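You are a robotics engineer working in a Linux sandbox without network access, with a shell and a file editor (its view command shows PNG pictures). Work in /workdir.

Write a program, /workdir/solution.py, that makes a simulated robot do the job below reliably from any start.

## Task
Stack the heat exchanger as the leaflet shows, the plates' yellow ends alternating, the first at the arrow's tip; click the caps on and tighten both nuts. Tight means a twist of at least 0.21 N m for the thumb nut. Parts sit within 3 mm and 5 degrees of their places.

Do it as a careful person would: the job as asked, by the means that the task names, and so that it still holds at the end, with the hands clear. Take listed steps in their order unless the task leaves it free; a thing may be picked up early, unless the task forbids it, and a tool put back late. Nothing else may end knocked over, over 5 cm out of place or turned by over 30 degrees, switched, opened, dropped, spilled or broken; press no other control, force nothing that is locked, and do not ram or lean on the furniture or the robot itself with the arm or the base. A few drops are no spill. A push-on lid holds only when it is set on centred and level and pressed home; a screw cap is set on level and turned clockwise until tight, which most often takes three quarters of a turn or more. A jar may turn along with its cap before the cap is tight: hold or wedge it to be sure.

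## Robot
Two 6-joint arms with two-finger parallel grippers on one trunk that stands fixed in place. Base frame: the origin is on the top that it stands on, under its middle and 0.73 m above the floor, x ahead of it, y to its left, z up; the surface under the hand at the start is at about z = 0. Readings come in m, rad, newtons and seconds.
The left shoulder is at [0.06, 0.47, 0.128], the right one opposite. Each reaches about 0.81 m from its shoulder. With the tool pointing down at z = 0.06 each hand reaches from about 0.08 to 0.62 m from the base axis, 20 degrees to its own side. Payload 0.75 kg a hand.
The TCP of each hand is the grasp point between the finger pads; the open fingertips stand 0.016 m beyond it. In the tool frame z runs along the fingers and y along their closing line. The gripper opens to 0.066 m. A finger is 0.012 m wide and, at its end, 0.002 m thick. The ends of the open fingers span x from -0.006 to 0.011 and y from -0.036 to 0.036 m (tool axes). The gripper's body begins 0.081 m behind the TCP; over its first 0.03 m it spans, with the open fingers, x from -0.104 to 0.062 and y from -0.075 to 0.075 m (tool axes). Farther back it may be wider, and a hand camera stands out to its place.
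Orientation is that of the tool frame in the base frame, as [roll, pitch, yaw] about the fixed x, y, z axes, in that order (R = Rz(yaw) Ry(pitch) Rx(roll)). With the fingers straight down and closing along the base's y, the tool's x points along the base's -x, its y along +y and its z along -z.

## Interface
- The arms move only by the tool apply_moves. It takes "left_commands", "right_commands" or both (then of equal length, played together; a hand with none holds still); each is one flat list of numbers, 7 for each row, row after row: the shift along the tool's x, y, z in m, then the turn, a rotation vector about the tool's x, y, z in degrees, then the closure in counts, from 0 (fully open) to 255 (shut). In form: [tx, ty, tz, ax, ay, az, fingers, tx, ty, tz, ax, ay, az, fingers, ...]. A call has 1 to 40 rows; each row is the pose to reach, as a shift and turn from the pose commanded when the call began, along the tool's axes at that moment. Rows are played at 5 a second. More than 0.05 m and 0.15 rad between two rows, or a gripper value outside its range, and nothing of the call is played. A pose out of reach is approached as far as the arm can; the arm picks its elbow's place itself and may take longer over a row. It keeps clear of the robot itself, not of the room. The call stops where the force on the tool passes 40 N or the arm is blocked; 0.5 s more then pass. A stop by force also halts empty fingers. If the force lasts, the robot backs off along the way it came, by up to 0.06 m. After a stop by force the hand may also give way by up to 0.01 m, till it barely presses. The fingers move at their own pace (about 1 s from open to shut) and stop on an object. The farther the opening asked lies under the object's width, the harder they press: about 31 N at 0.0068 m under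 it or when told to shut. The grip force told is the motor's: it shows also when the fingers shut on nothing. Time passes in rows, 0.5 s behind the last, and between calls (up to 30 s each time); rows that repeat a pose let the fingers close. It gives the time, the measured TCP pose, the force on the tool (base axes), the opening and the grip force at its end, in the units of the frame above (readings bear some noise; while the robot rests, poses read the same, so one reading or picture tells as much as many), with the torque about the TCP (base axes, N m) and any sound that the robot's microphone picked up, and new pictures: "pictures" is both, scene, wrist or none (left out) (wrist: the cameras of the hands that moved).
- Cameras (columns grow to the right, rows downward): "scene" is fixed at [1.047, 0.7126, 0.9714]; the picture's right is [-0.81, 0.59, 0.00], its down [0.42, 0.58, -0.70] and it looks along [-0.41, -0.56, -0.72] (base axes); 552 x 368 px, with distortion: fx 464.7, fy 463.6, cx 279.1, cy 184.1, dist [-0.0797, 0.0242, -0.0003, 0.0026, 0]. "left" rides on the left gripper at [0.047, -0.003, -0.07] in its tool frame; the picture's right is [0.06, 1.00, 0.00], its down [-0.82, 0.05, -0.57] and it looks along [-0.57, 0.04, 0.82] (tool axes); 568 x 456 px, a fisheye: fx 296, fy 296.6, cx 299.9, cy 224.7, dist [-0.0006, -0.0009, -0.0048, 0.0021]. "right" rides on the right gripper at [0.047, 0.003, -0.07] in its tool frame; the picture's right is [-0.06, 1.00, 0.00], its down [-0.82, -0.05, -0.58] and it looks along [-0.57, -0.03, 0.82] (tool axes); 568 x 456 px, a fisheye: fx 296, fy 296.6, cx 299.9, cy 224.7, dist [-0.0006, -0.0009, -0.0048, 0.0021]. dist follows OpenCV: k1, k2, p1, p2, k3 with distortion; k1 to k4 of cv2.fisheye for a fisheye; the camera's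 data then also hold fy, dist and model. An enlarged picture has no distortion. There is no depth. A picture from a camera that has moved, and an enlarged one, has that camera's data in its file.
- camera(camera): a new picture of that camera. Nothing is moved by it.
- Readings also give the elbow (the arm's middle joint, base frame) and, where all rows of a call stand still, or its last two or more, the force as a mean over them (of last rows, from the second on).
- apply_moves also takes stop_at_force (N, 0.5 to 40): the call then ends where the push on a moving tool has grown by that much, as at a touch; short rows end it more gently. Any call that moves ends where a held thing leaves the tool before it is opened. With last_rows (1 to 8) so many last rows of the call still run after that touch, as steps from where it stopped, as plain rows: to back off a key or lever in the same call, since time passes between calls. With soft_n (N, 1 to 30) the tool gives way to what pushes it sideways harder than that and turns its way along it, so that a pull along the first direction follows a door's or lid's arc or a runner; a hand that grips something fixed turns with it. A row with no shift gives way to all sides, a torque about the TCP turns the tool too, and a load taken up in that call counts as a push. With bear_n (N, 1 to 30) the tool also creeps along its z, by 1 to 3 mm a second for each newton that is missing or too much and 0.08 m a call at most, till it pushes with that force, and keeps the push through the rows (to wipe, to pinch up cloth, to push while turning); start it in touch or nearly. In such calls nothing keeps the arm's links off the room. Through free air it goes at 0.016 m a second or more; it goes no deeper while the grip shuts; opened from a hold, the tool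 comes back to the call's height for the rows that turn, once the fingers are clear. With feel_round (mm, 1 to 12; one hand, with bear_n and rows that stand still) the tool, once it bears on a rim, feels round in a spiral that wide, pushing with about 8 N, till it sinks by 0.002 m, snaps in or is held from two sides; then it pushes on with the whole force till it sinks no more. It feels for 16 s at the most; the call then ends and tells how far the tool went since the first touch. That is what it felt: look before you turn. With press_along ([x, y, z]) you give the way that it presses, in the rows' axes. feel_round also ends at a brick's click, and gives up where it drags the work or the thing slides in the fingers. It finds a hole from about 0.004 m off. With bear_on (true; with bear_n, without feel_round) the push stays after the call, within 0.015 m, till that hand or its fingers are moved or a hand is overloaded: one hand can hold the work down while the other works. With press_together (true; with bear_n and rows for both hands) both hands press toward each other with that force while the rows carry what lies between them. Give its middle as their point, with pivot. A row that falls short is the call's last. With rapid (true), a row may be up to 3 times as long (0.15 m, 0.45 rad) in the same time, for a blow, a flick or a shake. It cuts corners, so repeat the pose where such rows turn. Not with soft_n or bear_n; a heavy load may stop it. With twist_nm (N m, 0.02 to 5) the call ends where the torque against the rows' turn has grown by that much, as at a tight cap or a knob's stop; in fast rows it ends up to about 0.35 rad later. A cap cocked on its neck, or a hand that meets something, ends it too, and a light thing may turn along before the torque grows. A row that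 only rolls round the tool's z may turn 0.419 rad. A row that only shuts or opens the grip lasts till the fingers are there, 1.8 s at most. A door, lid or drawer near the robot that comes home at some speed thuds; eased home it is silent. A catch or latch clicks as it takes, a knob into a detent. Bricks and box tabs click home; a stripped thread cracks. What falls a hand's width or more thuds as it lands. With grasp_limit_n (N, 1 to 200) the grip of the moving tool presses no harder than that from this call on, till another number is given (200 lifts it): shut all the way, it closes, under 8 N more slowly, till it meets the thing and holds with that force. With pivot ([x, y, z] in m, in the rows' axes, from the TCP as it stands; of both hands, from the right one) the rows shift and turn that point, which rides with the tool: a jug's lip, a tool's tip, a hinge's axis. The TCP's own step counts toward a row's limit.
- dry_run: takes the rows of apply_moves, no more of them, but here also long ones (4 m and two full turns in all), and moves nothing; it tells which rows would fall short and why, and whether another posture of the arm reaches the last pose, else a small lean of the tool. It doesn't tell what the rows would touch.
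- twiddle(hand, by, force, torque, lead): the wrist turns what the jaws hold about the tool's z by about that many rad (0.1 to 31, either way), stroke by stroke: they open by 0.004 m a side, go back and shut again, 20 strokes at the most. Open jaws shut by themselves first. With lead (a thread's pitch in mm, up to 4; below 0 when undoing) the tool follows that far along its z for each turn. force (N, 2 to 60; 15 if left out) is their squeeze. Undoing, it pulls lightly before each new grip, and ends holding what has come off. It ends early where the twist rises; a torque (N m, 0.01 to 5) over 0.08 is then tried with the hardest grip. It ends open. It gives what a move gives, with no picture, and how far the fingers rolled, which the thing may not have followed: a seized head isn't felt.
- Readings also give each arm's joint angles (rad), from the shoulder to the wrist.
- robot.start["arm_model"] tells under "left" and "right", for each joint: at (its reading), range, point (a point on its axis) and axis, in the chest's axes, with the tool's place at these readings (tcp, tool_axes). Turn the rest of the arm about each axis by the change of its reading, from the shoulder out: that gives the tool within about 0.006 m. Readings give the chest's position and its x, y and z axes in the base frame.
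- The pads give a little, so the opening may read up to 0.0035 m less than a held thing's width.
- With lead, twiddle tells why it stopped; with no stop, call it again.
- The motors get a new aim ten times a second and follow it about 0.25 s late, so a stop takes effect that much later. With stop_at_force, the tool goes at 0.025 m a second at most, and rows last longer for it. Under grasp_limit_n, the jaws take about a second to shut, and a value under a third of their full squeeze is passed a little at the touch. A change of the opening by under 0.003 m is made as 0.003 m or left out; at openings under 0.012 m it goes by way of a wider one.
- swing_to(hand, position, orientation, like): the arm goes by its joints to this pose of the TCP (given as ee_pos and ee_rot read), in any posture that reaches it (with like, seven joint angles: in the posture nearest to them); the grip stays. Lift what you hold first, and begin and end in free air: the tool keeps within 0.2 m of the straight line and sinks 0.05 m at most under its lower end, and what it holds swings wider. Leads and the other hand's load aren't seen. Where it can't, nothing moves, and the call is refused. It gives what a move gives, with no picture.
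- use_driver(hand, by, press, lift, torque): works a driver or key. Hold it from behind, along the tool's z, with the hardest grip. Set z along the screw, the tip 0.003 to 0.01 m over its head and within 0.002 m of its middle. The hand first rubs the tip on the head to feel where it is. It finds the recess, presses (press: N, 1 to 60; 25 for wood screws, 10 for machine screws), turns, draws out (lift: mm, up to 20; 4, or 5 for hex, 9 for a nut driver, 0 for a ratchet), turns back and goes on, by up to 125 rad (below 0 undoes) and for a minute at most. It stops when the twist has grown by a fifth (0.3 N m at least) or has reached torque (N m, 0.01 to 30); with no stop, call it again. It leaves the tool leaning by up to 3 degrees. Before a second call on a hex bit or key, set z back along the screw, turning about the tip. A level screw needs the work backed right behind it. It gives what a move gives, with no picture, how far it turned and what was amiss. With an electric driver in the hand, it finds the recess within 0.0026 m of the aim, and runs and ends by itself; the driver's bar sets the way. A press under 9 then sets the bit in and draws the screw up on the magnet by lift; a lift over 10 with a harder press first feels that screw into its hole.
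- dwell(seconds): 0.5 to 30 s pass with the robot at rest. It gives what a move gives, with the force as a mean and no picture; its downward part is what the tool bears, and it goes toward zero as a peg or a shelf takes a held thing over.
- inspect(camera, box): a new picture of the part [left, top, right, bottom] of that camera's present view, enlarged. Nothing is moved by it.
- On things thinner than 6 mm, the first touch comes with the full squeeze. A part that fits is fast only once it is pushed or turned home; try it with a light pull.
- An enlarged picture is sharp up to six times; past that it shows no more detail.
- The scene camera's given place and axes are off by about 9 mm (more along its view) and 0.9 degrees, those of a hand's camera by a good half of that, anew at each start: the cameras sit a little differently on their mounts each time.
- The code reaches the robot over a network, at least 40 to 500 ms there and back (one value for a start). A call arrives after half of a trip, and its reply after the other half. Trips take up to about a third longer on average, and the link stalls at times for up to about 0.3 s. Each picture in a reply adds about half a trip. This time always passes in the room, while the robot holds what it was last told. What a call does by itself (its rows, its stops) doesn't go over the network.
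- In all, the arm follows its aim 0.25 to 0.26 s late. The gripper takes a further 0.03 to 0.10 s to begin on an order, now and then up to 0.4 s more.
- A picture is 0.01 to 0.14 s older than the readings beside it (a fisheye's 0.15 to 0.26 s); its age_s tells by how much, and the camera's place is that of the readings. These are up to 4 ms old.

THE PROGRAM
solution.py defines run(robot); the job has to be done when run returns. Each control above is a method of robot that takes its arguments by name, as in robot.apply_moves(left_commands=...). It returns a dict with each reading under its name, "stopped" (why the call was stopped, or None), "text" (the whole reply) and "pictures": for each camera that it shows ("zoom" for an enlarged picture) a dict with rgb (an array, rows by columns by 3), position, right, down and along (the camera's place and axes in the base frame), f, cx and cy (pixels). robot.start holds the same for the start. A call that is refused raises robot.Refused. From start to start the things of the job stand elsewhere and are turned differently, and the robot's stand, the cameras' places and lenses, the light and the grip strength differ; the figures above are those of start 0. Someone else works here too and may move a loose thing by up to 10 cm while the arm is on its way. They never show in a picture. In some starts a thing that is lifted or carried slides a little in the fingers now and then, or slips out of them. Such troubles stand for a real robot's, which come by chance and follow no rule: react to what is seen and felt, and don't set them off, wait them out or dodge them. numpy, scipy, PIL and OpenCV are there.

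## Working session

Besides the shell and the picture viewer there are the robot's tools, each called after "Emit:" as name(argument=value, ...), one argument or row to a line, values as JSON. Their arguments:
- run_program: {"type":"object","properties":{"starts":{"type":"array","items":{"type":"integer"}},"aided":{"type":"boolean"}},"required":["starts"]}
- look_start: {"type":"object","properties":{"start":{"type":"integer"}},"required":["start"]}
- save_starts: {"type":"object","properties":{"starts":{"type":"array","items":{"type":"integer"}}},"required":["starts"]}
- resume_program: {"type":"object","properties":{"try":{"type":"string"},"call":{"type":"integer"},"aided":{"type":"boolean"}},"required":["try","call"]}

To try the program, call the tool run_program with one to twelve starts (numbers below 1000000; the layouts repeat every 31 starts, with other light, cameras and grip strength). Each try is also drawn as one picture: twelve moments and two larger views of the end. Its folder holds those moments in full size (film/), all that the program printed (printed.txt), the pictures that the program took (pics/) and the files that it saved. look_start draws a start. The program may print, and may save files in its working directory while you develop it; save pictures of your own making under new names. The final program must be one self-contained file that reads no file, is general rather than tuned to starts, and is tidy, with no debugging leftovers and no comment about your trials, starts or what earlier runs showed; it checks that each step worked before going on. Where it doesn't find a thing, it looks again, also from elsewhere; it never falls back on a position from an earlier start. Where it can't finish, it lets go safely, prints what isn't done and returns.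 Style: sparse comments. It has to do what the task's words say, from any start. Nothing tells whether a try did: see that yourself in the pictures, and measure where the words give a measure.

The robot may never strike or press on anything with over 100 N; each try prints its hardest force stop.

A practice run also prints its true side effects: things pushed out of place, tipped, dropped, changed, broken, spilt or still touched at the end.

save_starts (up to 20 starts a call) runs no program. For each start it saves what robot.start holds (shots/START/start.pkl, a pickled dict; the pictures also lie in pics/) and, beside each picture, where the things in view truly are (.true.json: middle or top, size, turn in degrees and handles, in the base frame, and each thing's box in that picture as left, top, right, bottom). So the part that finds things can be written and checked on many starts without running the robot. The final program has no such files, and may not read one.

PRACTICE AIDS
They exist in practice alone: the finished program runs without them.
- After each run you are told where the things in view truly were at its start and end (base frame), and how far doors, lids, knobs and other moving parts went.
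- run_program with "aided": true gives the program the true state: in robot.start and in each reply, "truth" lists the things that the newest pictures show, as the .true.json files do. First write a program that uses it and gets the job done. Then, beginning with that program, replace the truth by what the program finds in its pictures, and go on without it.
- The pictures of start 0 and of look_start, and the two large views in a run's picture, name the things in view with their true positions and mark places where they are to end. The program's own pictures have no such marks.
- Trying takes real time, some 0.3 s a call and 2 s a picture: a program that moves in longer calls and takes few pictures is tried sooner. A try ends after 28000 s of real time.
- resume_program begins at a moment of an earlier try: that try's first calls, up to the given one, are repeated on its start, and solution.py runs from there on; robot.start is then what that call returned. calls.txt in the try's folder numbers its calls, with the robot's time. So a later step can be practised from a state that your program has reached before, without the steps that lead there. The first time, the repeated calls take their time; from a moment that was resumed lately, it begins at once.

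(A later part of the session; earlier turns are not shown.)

Emit:
run_program(
  starts=[136,137,138,139,140,141,142,143],
  aided=true,
)

```text
start 136: the program ran to its end; ended at 776 s after 413 calls; force stops 0; side effects: none; picture: runs/041_start136/film.png
truly, at the start (base frame, m): chevron plate middle [0.415, -0.13, 0.023], turned 180.0 degrees; chevron plate middle [0.415, -0.213, 0.023], turned 180.0 degrees; chevron plate middle [0.415, -0.296, 0.023], turned 0.0 degrees; chevron plate middle [0.415, -0.379, 0.023], turned 180.0 degrees; chevron plate middle [0.415, 0.19, 0.023], turned 0.0 degrees; chevron plate middle [0.415, 0.273, 0.023], turned 180.0 degrees; chevron plate middle [0.415, 0.356, 0.023], turned 0.0 degrees; chevron plate middle [0.415, 0.439, 0.023], turned 0.0 degrees; chevron plate middle [0.58, -0.07, 0.023], turned 90.0 degrees; cover plate middle [0.58, 0.13, 0.033], turned 90.0 degrees; spacer sleeve middle [0.555, -0.21, 0.025], turned 90.0 degrees; spacer sleeve middle [0.555, -0.265, 0.025], turned 90.0 degrees; thumb nut middle [0.555, -0.325, 0.019], turned 90.0 degrees; thumb nut middle [0.617, -0.325, 0.019], turned 90.0 degrees; port cap middle [0.55, 0.27, 0.021], turned 90.0 degrees; port cap middle [0.55, 0.325, 0.021], turned 90.0 degrees
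truly, at the end (base frame, m): chevron plate middle [0.415, 0.03, 0.032], turned -90.0 degrees; chevron plate middle [0.414, 0.031, 0.044], turned 90.0 degrees; chevron plate middle [0.415, 0.03, 0.048], turned -90.0 degrees; chevron plate middle [0.414, 0.03, 0.056], turned -90.0 degrees; chevron plate middle [0.414, 0.031, 0.028], turned 90.0 degrees; chevron plate middle [0.415, 0.031, 0.04], turned -90.0 degrees; chevron plate middle [0.414, 0.031, 0.052], turned 90.0 degrees; chevron plate middle [0.414, 0.031, 0.06], turned 90.0 degrees; chevron plate middle [0.414, 0.029, 0.036], turned 90.0 degrees; cover plate middle [0.415, 0.031, 0.074], turned 90.0 degrees; spacer sleeve middle [0.555, -0.21, 0.025], turned 90.0 degrees; spacer sleeve middle [0.555, -0.265, 0.025], turned 90.0 degrees; thumb nut middle [0.555, -0.325, 0.019], turned 90.0 degrees; thumb nut middle [0.617, -0.325, 0.019], turned 90.0 degrees; port cap middle [0.55, 0.27, 0.021], turned 90.0 degrees; port cap middle [0.55, 0.325, 0.021], turned 90.0 degrees
drops plate
fitted 10 tight [] t=776 real 1555 cpu 151

start 137: the program ran to its end; ended at 932 s after 411 calls; force stops 0; side effects: none; picture: runs/041_start137/film.png
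truly, at the start (base frame, m): chevron plate middle [0.415, -0.13, 0.023], turned 180.0 degrees; chevron plate middle [0.415, -0.213, 0.023], turned 180.0 degrees; chevron plate middle [0.415, -0.296, 0.023], turned 0.0 degrees; chevron plate middle [0.415, -0.379, 0.023], turned 180.0 degrees; chevron plate middle [0.415, 0.19, 0.023], turned 0.0 degrees; chevron plate middle [0.415, 0.273, 0.023], turned 180.0 degrees; chevron plate middle [0.415, 0.356, 0.023], turned 0.0 degrees; chevron plate middle [0.415, 0.439, 0.023], turned 0.0 degrees; chevron plate middle [0.58, -0.07, 0.023], turned 90.0 degrees; cover plate middle [0.58, 0.13, 0.033], turned 90.0 degrees; spacer sleeve middle [0.555, -0.21, 0.025], turned 90.0 degrees; spacer sleeve middle [0.555, -0.265, 0.025], turned 90.0 degrees; thumb nut middle [0.555, -0.325, 0.019], turned 90.0 degrees; thumb nut middle [0.617, -0.325, 0.019], turned 90.0 degrees; port cap middle [0.55, 0.27, 0.021], turned 90.0 degrees; port cap middle [0.55, 0.325, 0.021], turned 90.0 degrees
truly, at the end (base frame, m): chevron plate middle [0.385, -0.074, 0.023], turned 0.0 degrees; chevron plate middle [0.416, 0.029, 0.042], turned -90.0 degrees; chevron plate middle [0.415, 0.029, 0.05], turned -90.0 degrees; chevron plate middle [0.415, 0.03, 0.054], turned 90.0 degrees; chevron plate middle [0.414, 0.03, 0.028], turned 90.0 degrees; chevron plate middle [0.415, 0.03, 0.034], turned -90.0 degrees; chevron plate middle [0.414, 0.029, 0.046], turned 90.0 degrees; chevron plate middle [0.414, 0.029, 0.058], turned -90.0 degrees; chevron plate middle [0.414, 0.03, 0.038], turned 90.0 degrees; cover plate middle [0.58, 0.13, 0.033], turned 90.0 degrees; spacer sleeve middle [0.555, -0.21, 0.025], turned 90.0 degrees; spacer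 sleeve middle [0.555, -0.265, 0.025], turned 90.0 degrees; thumb nut middle [0.555, -0.325, 0.019], turned 90.0 degrees; thumb nut middle [0.617, -0.325, 0.019], turned 90.0 degrees; port cap middle [0.55, 0.27, 0.021], turned 90.0 degrees; port cap middle [0.55, 0.325, 0.021], turned 90.0 degrees
drops plate
fitted 8 tight [] t=932 real 1675 cpu 179

start 138: the program ran to its end; ended at 803 s after 417 calls; force stops 0; side effects: none; picture: runs/041_start138/film.png
truly, at the start (base frame, m): chevron plate middle [0.415, -0.13, 0.023], turned 180.0 degrees; chevron plate middle [0.415, -0.213, 0.023], turned 180.0 degrees; chevron plate middle [0.415, -0.296, 0.023], turned 0.0 degrees; chevron plate middle [0.415, -0.379, 0.023], turned 180.0 degrees; chevron plate middle [0.415, 0.19, 0.023], turned 0.0 degrees; chevron plate middle [0.415, 0.273, 0.023], turned 180.0 degrees; chevron plate middle [0.415, 0.356, 0.023], turned 0.0 degrees; chevron plate middle [0.415, 0.439, 0.023], turned 0.0 degrees; chevron plate middle [0.58, -0.07, 0.023], turned 90.0 degrees; cover plate middle [0.58, 0.13, 0.033], turned 90.0 degrees; spacer sleeve middle [0.555, -0.21, 0.025], turned 90.0 degrees; spacer sleeve middle [0.555, -0.265, 0.025], turned 90.0 degrees; thumb nut middle [0.555, -0.325, 0.019], turned 90.0 degrees; thumb nut middle [0.617, -0.325, 0.019], turned 90.0 degrees; port cap middle [0.55, 0.27, 0.021], turned 90.0 degrees; port cap middle [0.55, 0.325, 0.021], turned 90.0 degrees
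truly, at the end (base frame, m): chevron plate middle [0.415, 0.029, 0.032], turned -90.0 degrees; chevron plate middle [0.415, 0.029, 0.044], turned 90.0 degrees; chevron plate middle [0.415, 0.03, 0.048], turned -90.0 degrees; chevron plate middle [0.416, 0.029, 0.056], turned -90.0 degrees; chevron plate middle [0.414, 0.03, 0.028], turned 90.0 degrees; chevron plate middle [0.414, 0.03, 0.04], turned -90.0 degrees; chevron plate middle [0.414, 0.031, 0.052], turned 90.0 degrees; chevron plate middle [0.415, 0.029, 0.06], turned 90.0 degrees; chevron plate middle [0.416, 0.03, 0.036], turned 90.0 degrees; cover plate middle [0.416, 0.03, 0.074], turned 90.0 degrees; spacer sleeve middle [0.555, -0.21, 0.025], turned 90.0 degrees; spacer sleeve middle [0.555, -0.265, 0.025], turned 90.0 degrees; thumb nut middle [0.555, -0.325, 0.019], turned 90.0 degrees; thumb nut middle [0.617, -0.325, 0.019], turned 90.0 degrees; port cap middle [0.55, 0.27, 0.021], turned 90.0 degrees; port cap middle [0.55, 0.325, 0.021], turned 90.0 degrees
drops plate
fitted 10 tight [] t=803 real 1576 cpu 149

start 139: the program ran to its end; ended at 902 s after 401 calls; force stops 0; side effects: none; picture: runs/041_start139/film.png
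truly, at the start (base frame, m): chevron plate middle [0.415, -0.13, 0.023], turned 180.0 degrees; chevron plate middle [0.415, -0.213, 0.023], turned 180.0 degrees; chevron plate middle [0.415, -0.296, 0.023], turned 0.0 degrees; chevron plate middle [0.415, -0.379, 0.023], turned 180.0 degrees; chevron plate middle [0.415, 0.19, 0.023], turned 0.0 degrees; chevron plate middle [0.415, 0.273, 0.023], turned 180.0 degrees; chevron plate middle [0.415, 0.356, 0.023], turned 0.0 degrees; chevron plate middle [0.415, 0.439, 0.023], turned 0.0 degrees; chevron plate middle [0.58, -0.07, 0.023], turned 90.0 degrees; cover plate middle [0.58, 0.13, 0.033], turned 90.0 degrees; spacer sleeve middle [0.555, -0.21, 0.025], turned 90.0 degrees; spacer sleeve middle [0.555, -0.265, 0.025], turned 90.0 degrees; thumb nut middle [0.555, -0.325, 0.019], turned 90.0 degrees; thumb nut middle [0.617, -0.325, 0.019], turned 90.0 degrees; port cap middle [0.55, 0.27, 0.021], turned 90.0 degrees; port cap middle [0.55, 0.325, 0.021], turned 90.0 degrees
truly, at the end (base frame, m): chevron plate middle [0.415, 0.031, 0.032], turned -90.0 degrees; chevron plate middle [0.415, 0.031, 0.044], turned 90.0 degrees; chevron plate middle [0.415, 0.03, 0.048], turned -90.0 degrees; chevron plate middle [0.415, 0.029, 0.06], turned 90.0 degrees; chevron plate middle [0.415, 0.03, 0.028], turned 90.0 degrees; chevron plate middle [0.415, 0.03, 0.04], turned -90.0 degrees; chevron plate middle [0.415, 0.03, 0.052], turned 90.0 degrees; chevron plate middle [0.416, 0.029, 0.056], turned -90.0 degrees; chevron plate middle [0.416, 0.031, 0.036], turned 90.0 degrees; cover plate middle [0.415, 0.029, 0.074], turned 90.0 degrees; spacer sleeve middle [0.555, -0.21, 0.025], turned 90.0 degrees;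 spacer sleeve middle [0.555, -0.265, 0.025], turned 90.0 degrees; thumb nut middle [0.555, -0.325, 0.019], turned 90.0 degrees; thumb nut middle [0.617, -0.325, 0.019], turned 90.0 degrees; port cap middle [0.55, 0.27, 0.021], turned 90.0 degrees; port cap middle [0.55, 0.325, 0.021], turned 90.0 degrees
drops plate
fitted 10 tight [] t=902 real 1760 cpu 160

start 140: the program ran to its end; ended at 842 s after 434 calls; force stops 0; side effects: none; picture: runs/041_start140/film.png
truly, at the start (base frame, m): chevron plate middle [0.415, -0.13, 0.023], turned 180.0 degrees; chevron plate middle [0.415, -0.213, 0.023], turned 180.0 degrees; chevron plate middle [0.415, -0.296, 0.023], turned 0.0 degrees; chevron plate middle [0.415, -0.379, 0.023], turned 180.0 degrees; chevron plate middle [0.415, 0.19, 0.023], turned 0.0 degrees; chevron plate middle [0.415, 0.273, 0.023], turned 180.0 degrees; chevron plate middle [0.415, 0.356, 0.023], turned 0.0 degrees; chevron plate middle [0.415, 0.439, 0.023], turned 0.0 degrees; chevron plate middle [0.58, -0.07, 0.023], turned 90.0 degrees; cover plate middle [0.58, 0.13, 0.033], turned 90.0 degrees; spacer sleeve middle [0.555, -0.21, 0.025], turned 90.0 degrees; spacer sleeve middle [0.555, -0.265, 0.025], turned 90.0 degrees; thumb nut middle [0.555, -0.325, 0.019], turned 90.0 degrees; thumb nut middle [0.617, -0.325, 0.019], turned 90.0 degrees; port cap middle [0.55, 0.27, 0.021], turned 90.0 degrees; port cap middle [0.55, 0.325, 0.021], turned 90.0 degrees
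truly, at the end (base frame, m): chevron plate middle [0.415, 0.029, 0.044], turned 90.0 degrees; chevron plate middle [0.416, 0.03, 0.052], turned 90.0 degrees; chevron plate middle [0.415, 0.029, 0.04], turned -90.0 degrees; chevron plate middle [0.415, 0.029, 0.056], turned -90.0 degrees; chevron plate middle [0.416, 0.029, 0.028], turned 90.0 degrees; chevron plate middle [0.415, 0.03, 0.032], turned -90.0 degrees; chevron plate middle [0.416, 0.03, 0.048], turned -90.0 degrees; chevron plate middle [0.415, 0.03, 0.06], turned 90.0 degrees; chevron plate middle [0.415, 0.03, 0.036], turned 90.0 degrees; cover plate middle [0.415, 0.03, 0.074], turned 90.0 degrees; spacer sleeve middle [0.555, -0.21, 0.025], turned 90.0 degrees; spacer sleeve middle [0.555, -0.265, 0.025], turned 90.0 degrees; thumb nut middle [0.555, -0.325, 0.019], turned 90.0 degrees; thumb nut middle [0.617, -0.325, 0.019], turned 90.0 degrees; port cap middle [0.55, 0.27, 0.021], turned 90.0 degrees; port cap middle [0.55, 0.325, 0.021], turned 90.0 degrees
drops plate
fitted 10 tight [] t=842 real 1655 cpu 157

start 141: the program ran to its end; ended at 978 s after 461 calls; force stops 0; side effects: none; picture: runs/041_start141/film.png
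truly, at the start (base frame, m): chevron plate middle [0.415, -0.13, 0.023], turned 180.0 degrees; chevron plate middle [0.415, -0.213, 0.023], turned 180.0 degrees; chevron plate middle [0.415, -0.296, 0.023], turned 0.0 degrees; chevron plate middle [0.415, -0.379, 0.023], turned 180.0 degrees; chevron plate middle [0.415, 0.19, 0.023], turned 0.0 degrees; chevron plate middle [0.415, 0.273, 0.023], turned 180.0 degrees; chevron plate middle [0.415, 0.356, 0.023], turned 0.0 degrees; chevron plate middle [0.415, 0.439, 0.023], turned 0.0 degrees; chevron plate middle [0.58, -0.07, 0.023], turned 90.0 degrees; cover plate middle [0.58, 0.13, 0.033], turned 90.0 degrees; spacer sleeve middle [0.555, -0.21, 0.025], turned 90.0 degrees; spacer sleeve middle [0.555, -0.265, 0.025], turned 90.0 degrees; thumb nut middle [0.555, -0.325, 0.019], turned 90.0 degrees; thumb nut middle [0.617, -0.325, 0.019], turned 90.0 degrees; port cap middle [0.55, 0.27, 0.021], turned 90.0 degrees; port cap middle [0.55, 0.325, 0.021], turned 90.0 degrees
truly, at the end (base frame, m): chevron plate middle [0.415, 0.029, 0.032], turned -90.0 degrees; chevron plate middle [0.415, 0.029, 0.04], turned -90.0 degrees; chevron plate middle [0.415, -0.296, 0.023], turned 0.0 degrees; chevron plate middle [0.414, 0.03, 0.052], turned 90.0 degrees; chevron plate middle [0.415, 0.03, 0.028], turned 90.0 degrees; chevron plate middle [0.415, 0.029, 0.048], turned -90.0 degrees; chevron plate middle [0.415, 0.03, 0.044], turned 90.0 degrees; chevron plate middle [0.415, 0.439, 0.023], turned 0.0 degrees; chevron plate middle [0.416, 0.03, 0.036], turned 90.0 degrees; cover plate middle [0.58, 0.13, 0.033], turned 90.0 degrees; spacer sleeve middle [0.555, -0.21, 0.025], turned 90.0 degrees; spacer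 sleeve middle [0.555, -0.265, 0.025], turned 90.0 degrees; thumb nut middle [0.555, -0.325, 0.019], turned 90.0 degrees; thumb nut middle [0.617, -0.325, 0.019], turned 90.0 degrees; port cap middle [0.55, 0.27, 0.021], turned 90.0 degrees; port cap middle [0.55, 0.325, 0.021], turned 90.0 degrees
drops plate
fitted 7 tight [] t=978 real 1731 cpu 252

start 142: the program ran to its end; ended at 1559 s after 642 calls; force stops 0; side effects: none; picture: runs/041_start142/film.png
truly, at the start (base frame, m): chevron plate middle [0.415, -0.13, 0.023], turned 180.0 degrees; chevron plate middle [0.415, -0.213, 0.023], turned 180.0 degrees; chevron plate middle [0.415, -0.296, 0.023], turned 0.0 degrees; chevron plate middle [0.415, -0.379, 0.023], turned 180.0 degrees; chevron plate middle [0.415, 0.19, 0.023], turned 0.0 degrees; chevron plate middle [0.415, 0.273, 0.023], turned 180.0 degrees; chevron plate middle [0.415, 0.356, 0.023], turned 0.0 degrees; chevron plate middle [0.415, 0.439, 0.023], turned 0.0 degrees; chevron plate middle [0.58, -0.07, 0.023], turned 90.0 degrees; cover plate middle [0.58, 0.13, 0.033], turned 90.0 degrees; spacer sleeve middle [0.555, -0.21, 0.025], turned 90.0 degrees; spacer sleeve middle [0.555, -0.265, 0.025], turned 90.0 degrees; thumb nut middle [0.555, -0.325, 0.019], turned 90.0 degrees; thumb nut middle [0.617, -0.325, 0.019], turned 90.0 degrees; port cap middle [0.55, 0.27, 0.021], turned 90.0 degrees; port cap middle [0.55, 0.325, 0.021], turned 90.0 degrees
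truly, at the end (base frame, m): chevron plate middle [0.355, -0.003, 0.018], turned 90.0 degrees; chevron plate middle [0.415, 0.03, 0.036], turned 90.0 degrees; chevron plate middle [0.415, 0.03, 0.04], turned -90.0 degrees; chevron plate middle [0.415, 0.029, 0.048], turned -90.0 degrees; chevron plate middle [0.416, 0.029, 0.028], turned 90.0 degrees; chevron plate middle [0.415, 0.03, 0.032], turned -90.0 degrees; chevron plate middle [0.415, 0.031, 0.044], turned 90.0 degrees; chevron plate middle [0.416, 0.03, 0.052], turned 90.0 degrees; chevron plate middle [0.476, 0.025, 0.018], turned 91.0 degrees; cover plate middle [0.58, 0.13, 0.033], turned 90.0 degrees; spacer sleeve middle [0.555, -0.21, 0.025], turned 90.0 degrees; spacer sleeve middle [0.555, -0.265, 0.025], turned 90.0 degrees; thumb nut middle [0.555, -0.325, 0.019], turned 90.0 degrees; thumb nut middle [0.617, -0.325, 0.019], turned 90.0 degrees; port cap middle [0.55, 0.27, 0.021], turned 90.0 degrees; port cap middle [0.55, 0.325, 0.021], turned 90.0 degrees
drops plate
fitted 7 tight [] t=1559 real 2441 cpu 367

start 143: the program ran to its end; ended at 907 s after 433 calls; force stops 0; side effects: none; picture: runs/041_start143/film.png
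truly, at the start (base frame, m): chevron plate middle [0.415, -0.13, 0.023], turned 180.0 degrees; chevron plate middle [0.415, -0.213, 0.023], turned 180.0 degrees; chevron plate middle [0.415, -0.296, 0.023], turned 0.0 degrees; chevron plate middle [0.415, -0.379, 0.023], turned 180.0 degrees; chevron plate middle [0.415, 0.19, 0.023], turned 0.0 degrees; chevron plate middle [0.415, 0.273, 0.023], turned 180.0 degrees; chevron plate middle [0.415, 0.356, 0.023], turned 0.0 degrees; chevron plate middle [0.415, 0.439, 0.023], turned 0.0 degrees; chevron plate middle [0.58, -0.07, 0.023], turned 90.0 degrees; cover plate middle [0.58, 0.13, 0.033], turned 90.0 degrees; spacer sleeve middle [0.555, -0.21, 0.025], turned 90.0 degrees; spacer sleeve middle [0.555, -0.265, 0.025], turned 90.0 degrees; thumb nut middle [0.555, -0.325, 0.019], turned 90.0 degrees; thumb nut middle [0.617, -0.325, 0.019], turned 90.0 degrees; port cap middle [0.55, 0.27, 0.021], turned 90.0 degrees; port cap middle [0.55, 0.325, 0.021], turned 90.0 degrees
truly, at the end (base frame, m): chevron plate middle [0.415, 0.029, 0.032], turned -90.0 degrees; chevron plate middle [0.415, 0.029, 0.04], turned -90.0 degrees; chevron plate middle [0.416, 0.029, 0.048], turned -90.0 degrees; chevron plate middle [0.415, 0.03, 0.056], turned -90.0 degrees; chevron plate middle [0.415, 0.029, 0.028], turned 90.0 degrees; chevron plate middle [0.47, 0.065, 0.022], turned -90.0 degrees; chevron plate middle [0.415, 0.029, 0.044], turned 90.0 degrees; chevron plate middle [0.415, 0.031, 0.052], turned 90.0 degrees; chevron plate middle [0.415, 0.029, 0.036], turned 89.0 degrees; cover plate middle [0.58, 0.13, 0.033], turned 90.0 degrees; spacer sleeve middle [0.555, -0.21, 0.025], turned 90.0 degrees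; spacer sleeve middle [0.555, -0.265, 0.025], turned 90.0 degrees; thumb nut middle [0.555, -0.325, 0.019], turned 90.0 degrees; thumb nut middle [0.617, -0.325, 0.019], turned 90.0 degrees; port cap middle [0.55, 0.27, 0.021], turned 90.0 degrees; port cap middle [0.55, 0.325, 0.021], turned 90.0 degrees
drops plate
fitted 8 tight [] t=907 real 1741 cpu 216
```

```bash
cd /workdir; for s in 136 137 138 139 140 141 142 143; do echo "== $s"; grep -h -E "DROP|TROUBLE|Not done" runs/041_start$s/out.txt | grep -v "let fall" | sed -E 's/ at \[[^]]*\]//' | cut -c1-150; done
```

```text
== 136
DROP plate 0 row 26: [0.416, 0.035, 0.117] tilt 0
DROP plate 3 row 24: [0.411, -0.147, 0.02] tilt 11
DROP plate 5 row 4: [0.423, -0.269, 0.023] tilt 0
DROP plate 6 row 2: [0.416, 0.352, 0.023] tilt 0
DROP plate 7 row 8: [0.433, -0.353, 0.023] tilt 0
== 137
DROP plate 0 row 27: [0.415, 0.03, 0.028] tilt 0
DROP plate 1 row 32: [0.385, -0.07, 0.024] tilt 22
DROP plate 2 row 2: [0.385, -0.071, 0.024] tilt 22; [0.568, -0.062, 0.023] tilt 0
DROP plate 3 row 3: [0.385, -0.072, 0.024] tilt 21; [0.414, -0.212, 0.023] tilt 0
DROP plate 5 row 22: [0.385, -0.073, 0.023] tilt 20
DROP plate 6 row 22: [0.385, -0.074, 0.023] tilt 20
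DROP plate 7 row 3: [0.385, -0.074, 0.023] tilt 20; [0.42, 0.434, 0.023] tilt 0
TROUBLE call 344 t=802 pic 96 step 7 left: the left arm was stopped in row 4 (left hand): the held thing left the tool; the commanded pose is now the 
TROUBLE call 356 t=823 pic 98 step 7 left: the plate is no longer where it was
TROUBLE call 388 t=886 pic 106 step 8 left: no plate can be brought to its seat
TROUBLE call 391 t=890 pic 107 step 8 left: no plate can be brought to its seat
TROUBLE call 394 t=896 pic 108 step 8 left: no plate can be brought to its seat
TROUBLE call 397 t=901 pic 109 step 8 left: no plate can be brought to its seat
TROUBLE call 400 t=906 pic 110 step 8 left: no plate can be brought to its seat
TROUBLE call 403 t=911 pic 111 step 8 left: no plate can be brought to its seat
TROUBLE call 406 t=917 pic 112 step 8 left: no plate can be brought to its seat
TROUBLE call 409 t=922 pic 113 step 8 left: no plate can be brought to its seat
Not done: fitting part 9 of 18, a plate, and all after it, as no plate can be brought to its seat.
== 138
DROP plate 0 row 26: [0.415, 0.032, 0.117] tilt 0
DROP plate 3 row 24: [0.412, -0.147, 0.02] tilt 11
DROP plate 5 row 4: [0.425, -0.262, 0.023] tilt 0
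DROP plate 6 row 2: [0.418, 0.353, 0.023] tilt 0
DROP plate 7 row 8: [0.432, -0.352, 0.023] tilt 0
== 139
DROP plate 0 row 6: [0.414, 0.192, 0.023] tilt 0
DROP plate 2 row 6: [0.568, -0.076, 0.023] tilt 0
DROP plate 3 row 6: [0.423, 0.228, 0.023] tilt 0
DROP plate 8 row 2: [0.416, -0.379, 0.023] tilt 0
TROUBLE call 331 t=763 pic 100 step 8 right: the right arm was stopped in row 4 (right hand): the held thing left the tool; the commanded pose is now 
TROUBLE call 343 t=785 pic 102 step 8 right: the plate is no longer where it was
== 140
DROP plate 0 row 9: [0.419, 0.175, 0.023] tilt 0
DROP plate 1 row 7: [0.411, -0.132, 0.024] tilt 4
DROP plate 3 row 14: [0.411, -0.134, 0.025] tilt 4; [0.42, -0.103, 0.028] tilt 1
DROP plate 5 row 19: [0.42, -0.157, 0.014] tilt 0
DROP plate 7 row 16: [0.435, -0.316, 0.02] tilt 7
DROP cover 9 row 8: [0.528, 0.104, 0.029] tilt 12
== 141
DROP plate 0 row 2: [0.414, 0.19, 0.023] tilt 0
DROP plate 1 row 29: [0.349, -0.098, 0.024] tilt 9
DROP plate 3 row 27: [0.426, -0.123, 0.024] tilt 5
DROP plate 4 row 9: [0.444, 0.238, 0.026] tilt 6
DROP plate 6 row 18: [0.517, -0.058, 0.014] tilt 0
TROUBLE call 342 t=715 pic 107 step 6 left: no plate is found lying free
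TROUBLE call 392 t=849 pic 130 step 6 right: no plate is found lying free
TROUBLE call 438 t=939 pic 147 step 7 right: no plate is found lying free
TROUBLE call 441 t=943 pic 148 step 7 right: no plate is found lying free
TROUBLE call 444 t=947 pic 149 step 7 right: no plate is found lying free
TROUBLE call 447 t=952 pic 150 step 7 right: no plate is found lying free
TROUBLE call 450 t=956 pic 151 step 7 right: no plate is found lying free
TROUBLE call 453 t=960 pic 152 step 7 right: no plate is found lying free
TROUBLE call 456 t=964 pic 153 step 7 right: no plate is found lying free
TROUBLE call 459 t=969 pic 154 step 7 right: no plate is found lying free
Not done: fitting part 8 of 18, a plate, and all after it, as no plate is found lying free.
== 142
DROP plate 0 row 6: [0.414, 0.191, 0.023] tilt 0
DROP plate 1 row 25: [0.369, -0.112, 0.027] tilt 12
DROP plate 2 row 16: [0.369, -0.112, 0.028] tilt 4; [0.476, 0.025, 0.018] tilt 9
TROUBLE call 215 t=538 pic 73 step 2 right: the plate isn't seen in the fingers
TROUBLE call 228 t=564 pic 76 step 2 right: the plate is no longer where it was
DROP plate 3 row 13: [0.355, -0.003, 0.018] tilt 9; [0.442, -0.104, 0.025] tilt 4; [0.476, 0.025, 0.018] tilt 9
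DROP plate 4 row 13: [0.355, -0.003, 0.018] tilt 9; [0.469, 0.194, 0.023] tilt 0; [0.476, 0.025, 0.018] tilt 9
DROP plate 5 row 29: [0.355, -0.003, 0.018] tilt 9; [0.432, -0.22, 0.023] tilt 0; [0.476, 0.025, 0.018] tilt 9
TROUBLE call 619 t=1512 pic 215 step 7 left: no plate can be brought to its seat
TROUBLE call 622 t=1516 pic 216 step 7 left: no plate can be brought to its seat
TROUBLE call 625 t=1522 pic 217 step 7 left: no plate can be brought to its seat
TROUBLE call 628 t=1527 pic 218 step 7 left: no plate can be brought to its seat
TROUBLE call 631 t=1533 pic 219 step 7 left: no plate can be brought to its seat
TROUBLE call 634 t=1538 pic 220 step 7 left: no plate can be brought to its seat
TROUBLE call 637 t=1544 pic 221 step 7 left: no plate can be brought to its seat
TROUBLE call 640 t=1549 pic 222 step 7 left: no plate can be brought to its seat
Not done: fitting part 8 of 18, a plate, and all after it, as no plate can be brought to its seat.
== 143
DROP plate 0 row 7: [0.416, 0.187, 0.023] tilt 0
DROP plate 3 row 25: [0.407, -0.145, 0.02] tilt 11
DROP plate 4 row 6: [0.439, 0.301, 0.027] tilt 6
DROP plate 5 row 14: [0.463, 0.064, 0.031] tilt 39
TROUBLE call 410 t=868 pic 132 step 8 left: no plate can be brought to its seat
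TROUBLE call 413 t=872 pic 133 step 8 left: no plate can be brought to its seat
TROUBLE call 416 t=876 pic 134 step 8 left: no plate can be brought to its seat
TROUBLE call 419 t=881 pic 135 step 8 left: no plate can be brought to its seat
TROUBLE call 422 t=885 pic 136 step 8 left: no plate can be brought to its seat
TROUBLE call 425 t=889 pic 137 step 8 left: no plate can be brought to its seat
TROUBLE call 428 t=894 pic 138 step 8 left: no plate can be brought to its seat
TROUBLE call 431 t=898 pic 139 step 8 left: no plate can be brought to its seat
Not done: fitting part 9 of 18, a plate, and all after it, as no plate can be brought to its seat.
```

```bash
cd /workdir && wc -l src/*.py && ls runs | tail -20 && ls runs/041_start141 | head -80
```

```text
  175 src/p1_geometry.py
  366 src/p2_vision.py
  260 src/p3_arm.py
   79 src/p4_calib.py
  616 src/p5_job.py
 1496 total
032_start132
032_start133
032_start134
032_start135
033_start125
034_start134
035_start134
036_start131
037_start133
038_start124
039_start134
040_start133
041_start136
041_start137
041_start138
041_start139
041_start140
041_start141
041_start142
041_start143
calls.txt
film
film.png
log.pkl
out.txt
pics
printed.txt
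solution.py
state_109_trouble.pkl
state_113_cleared.pkl
state_135_done.pkl
state_161_done.pkl
state_174_trouble.pkl
state_178_cleared.pkl
state_210_done.pkl
state_222_trouble.pkl
state_226_cleared.pkl
state_251_done.pkl
state_275_done.pkl
state_288_trouble.pkl
state_292_cleared.pkl
state_342_trouble.pkl
state_345_cleared.pkl
state_392_trouble.pkl
state_395_cleared.pkl
state_438_done.pkl
state_438_trouble.pkl
state_441_cleared.pkl
state_441_trouble.pkl
state_444_cleared.pkl
state_444_trouble.pkl
state_447_cleared.pkl
state_447_trouble.pkl
state_450_cleared.pkl
state_450_trouble.pkl
state_453_cleared.pkl
state_453_trouble.pkl
state_456_cleared.pkl
state_456_trouble.pkl
state_459_cleared.pkl
state_459_trouble.pkl
state_55_done.pkl
state_66_trouble.pkl
state_70_cleared.pkl
state_96_done.pkl
```

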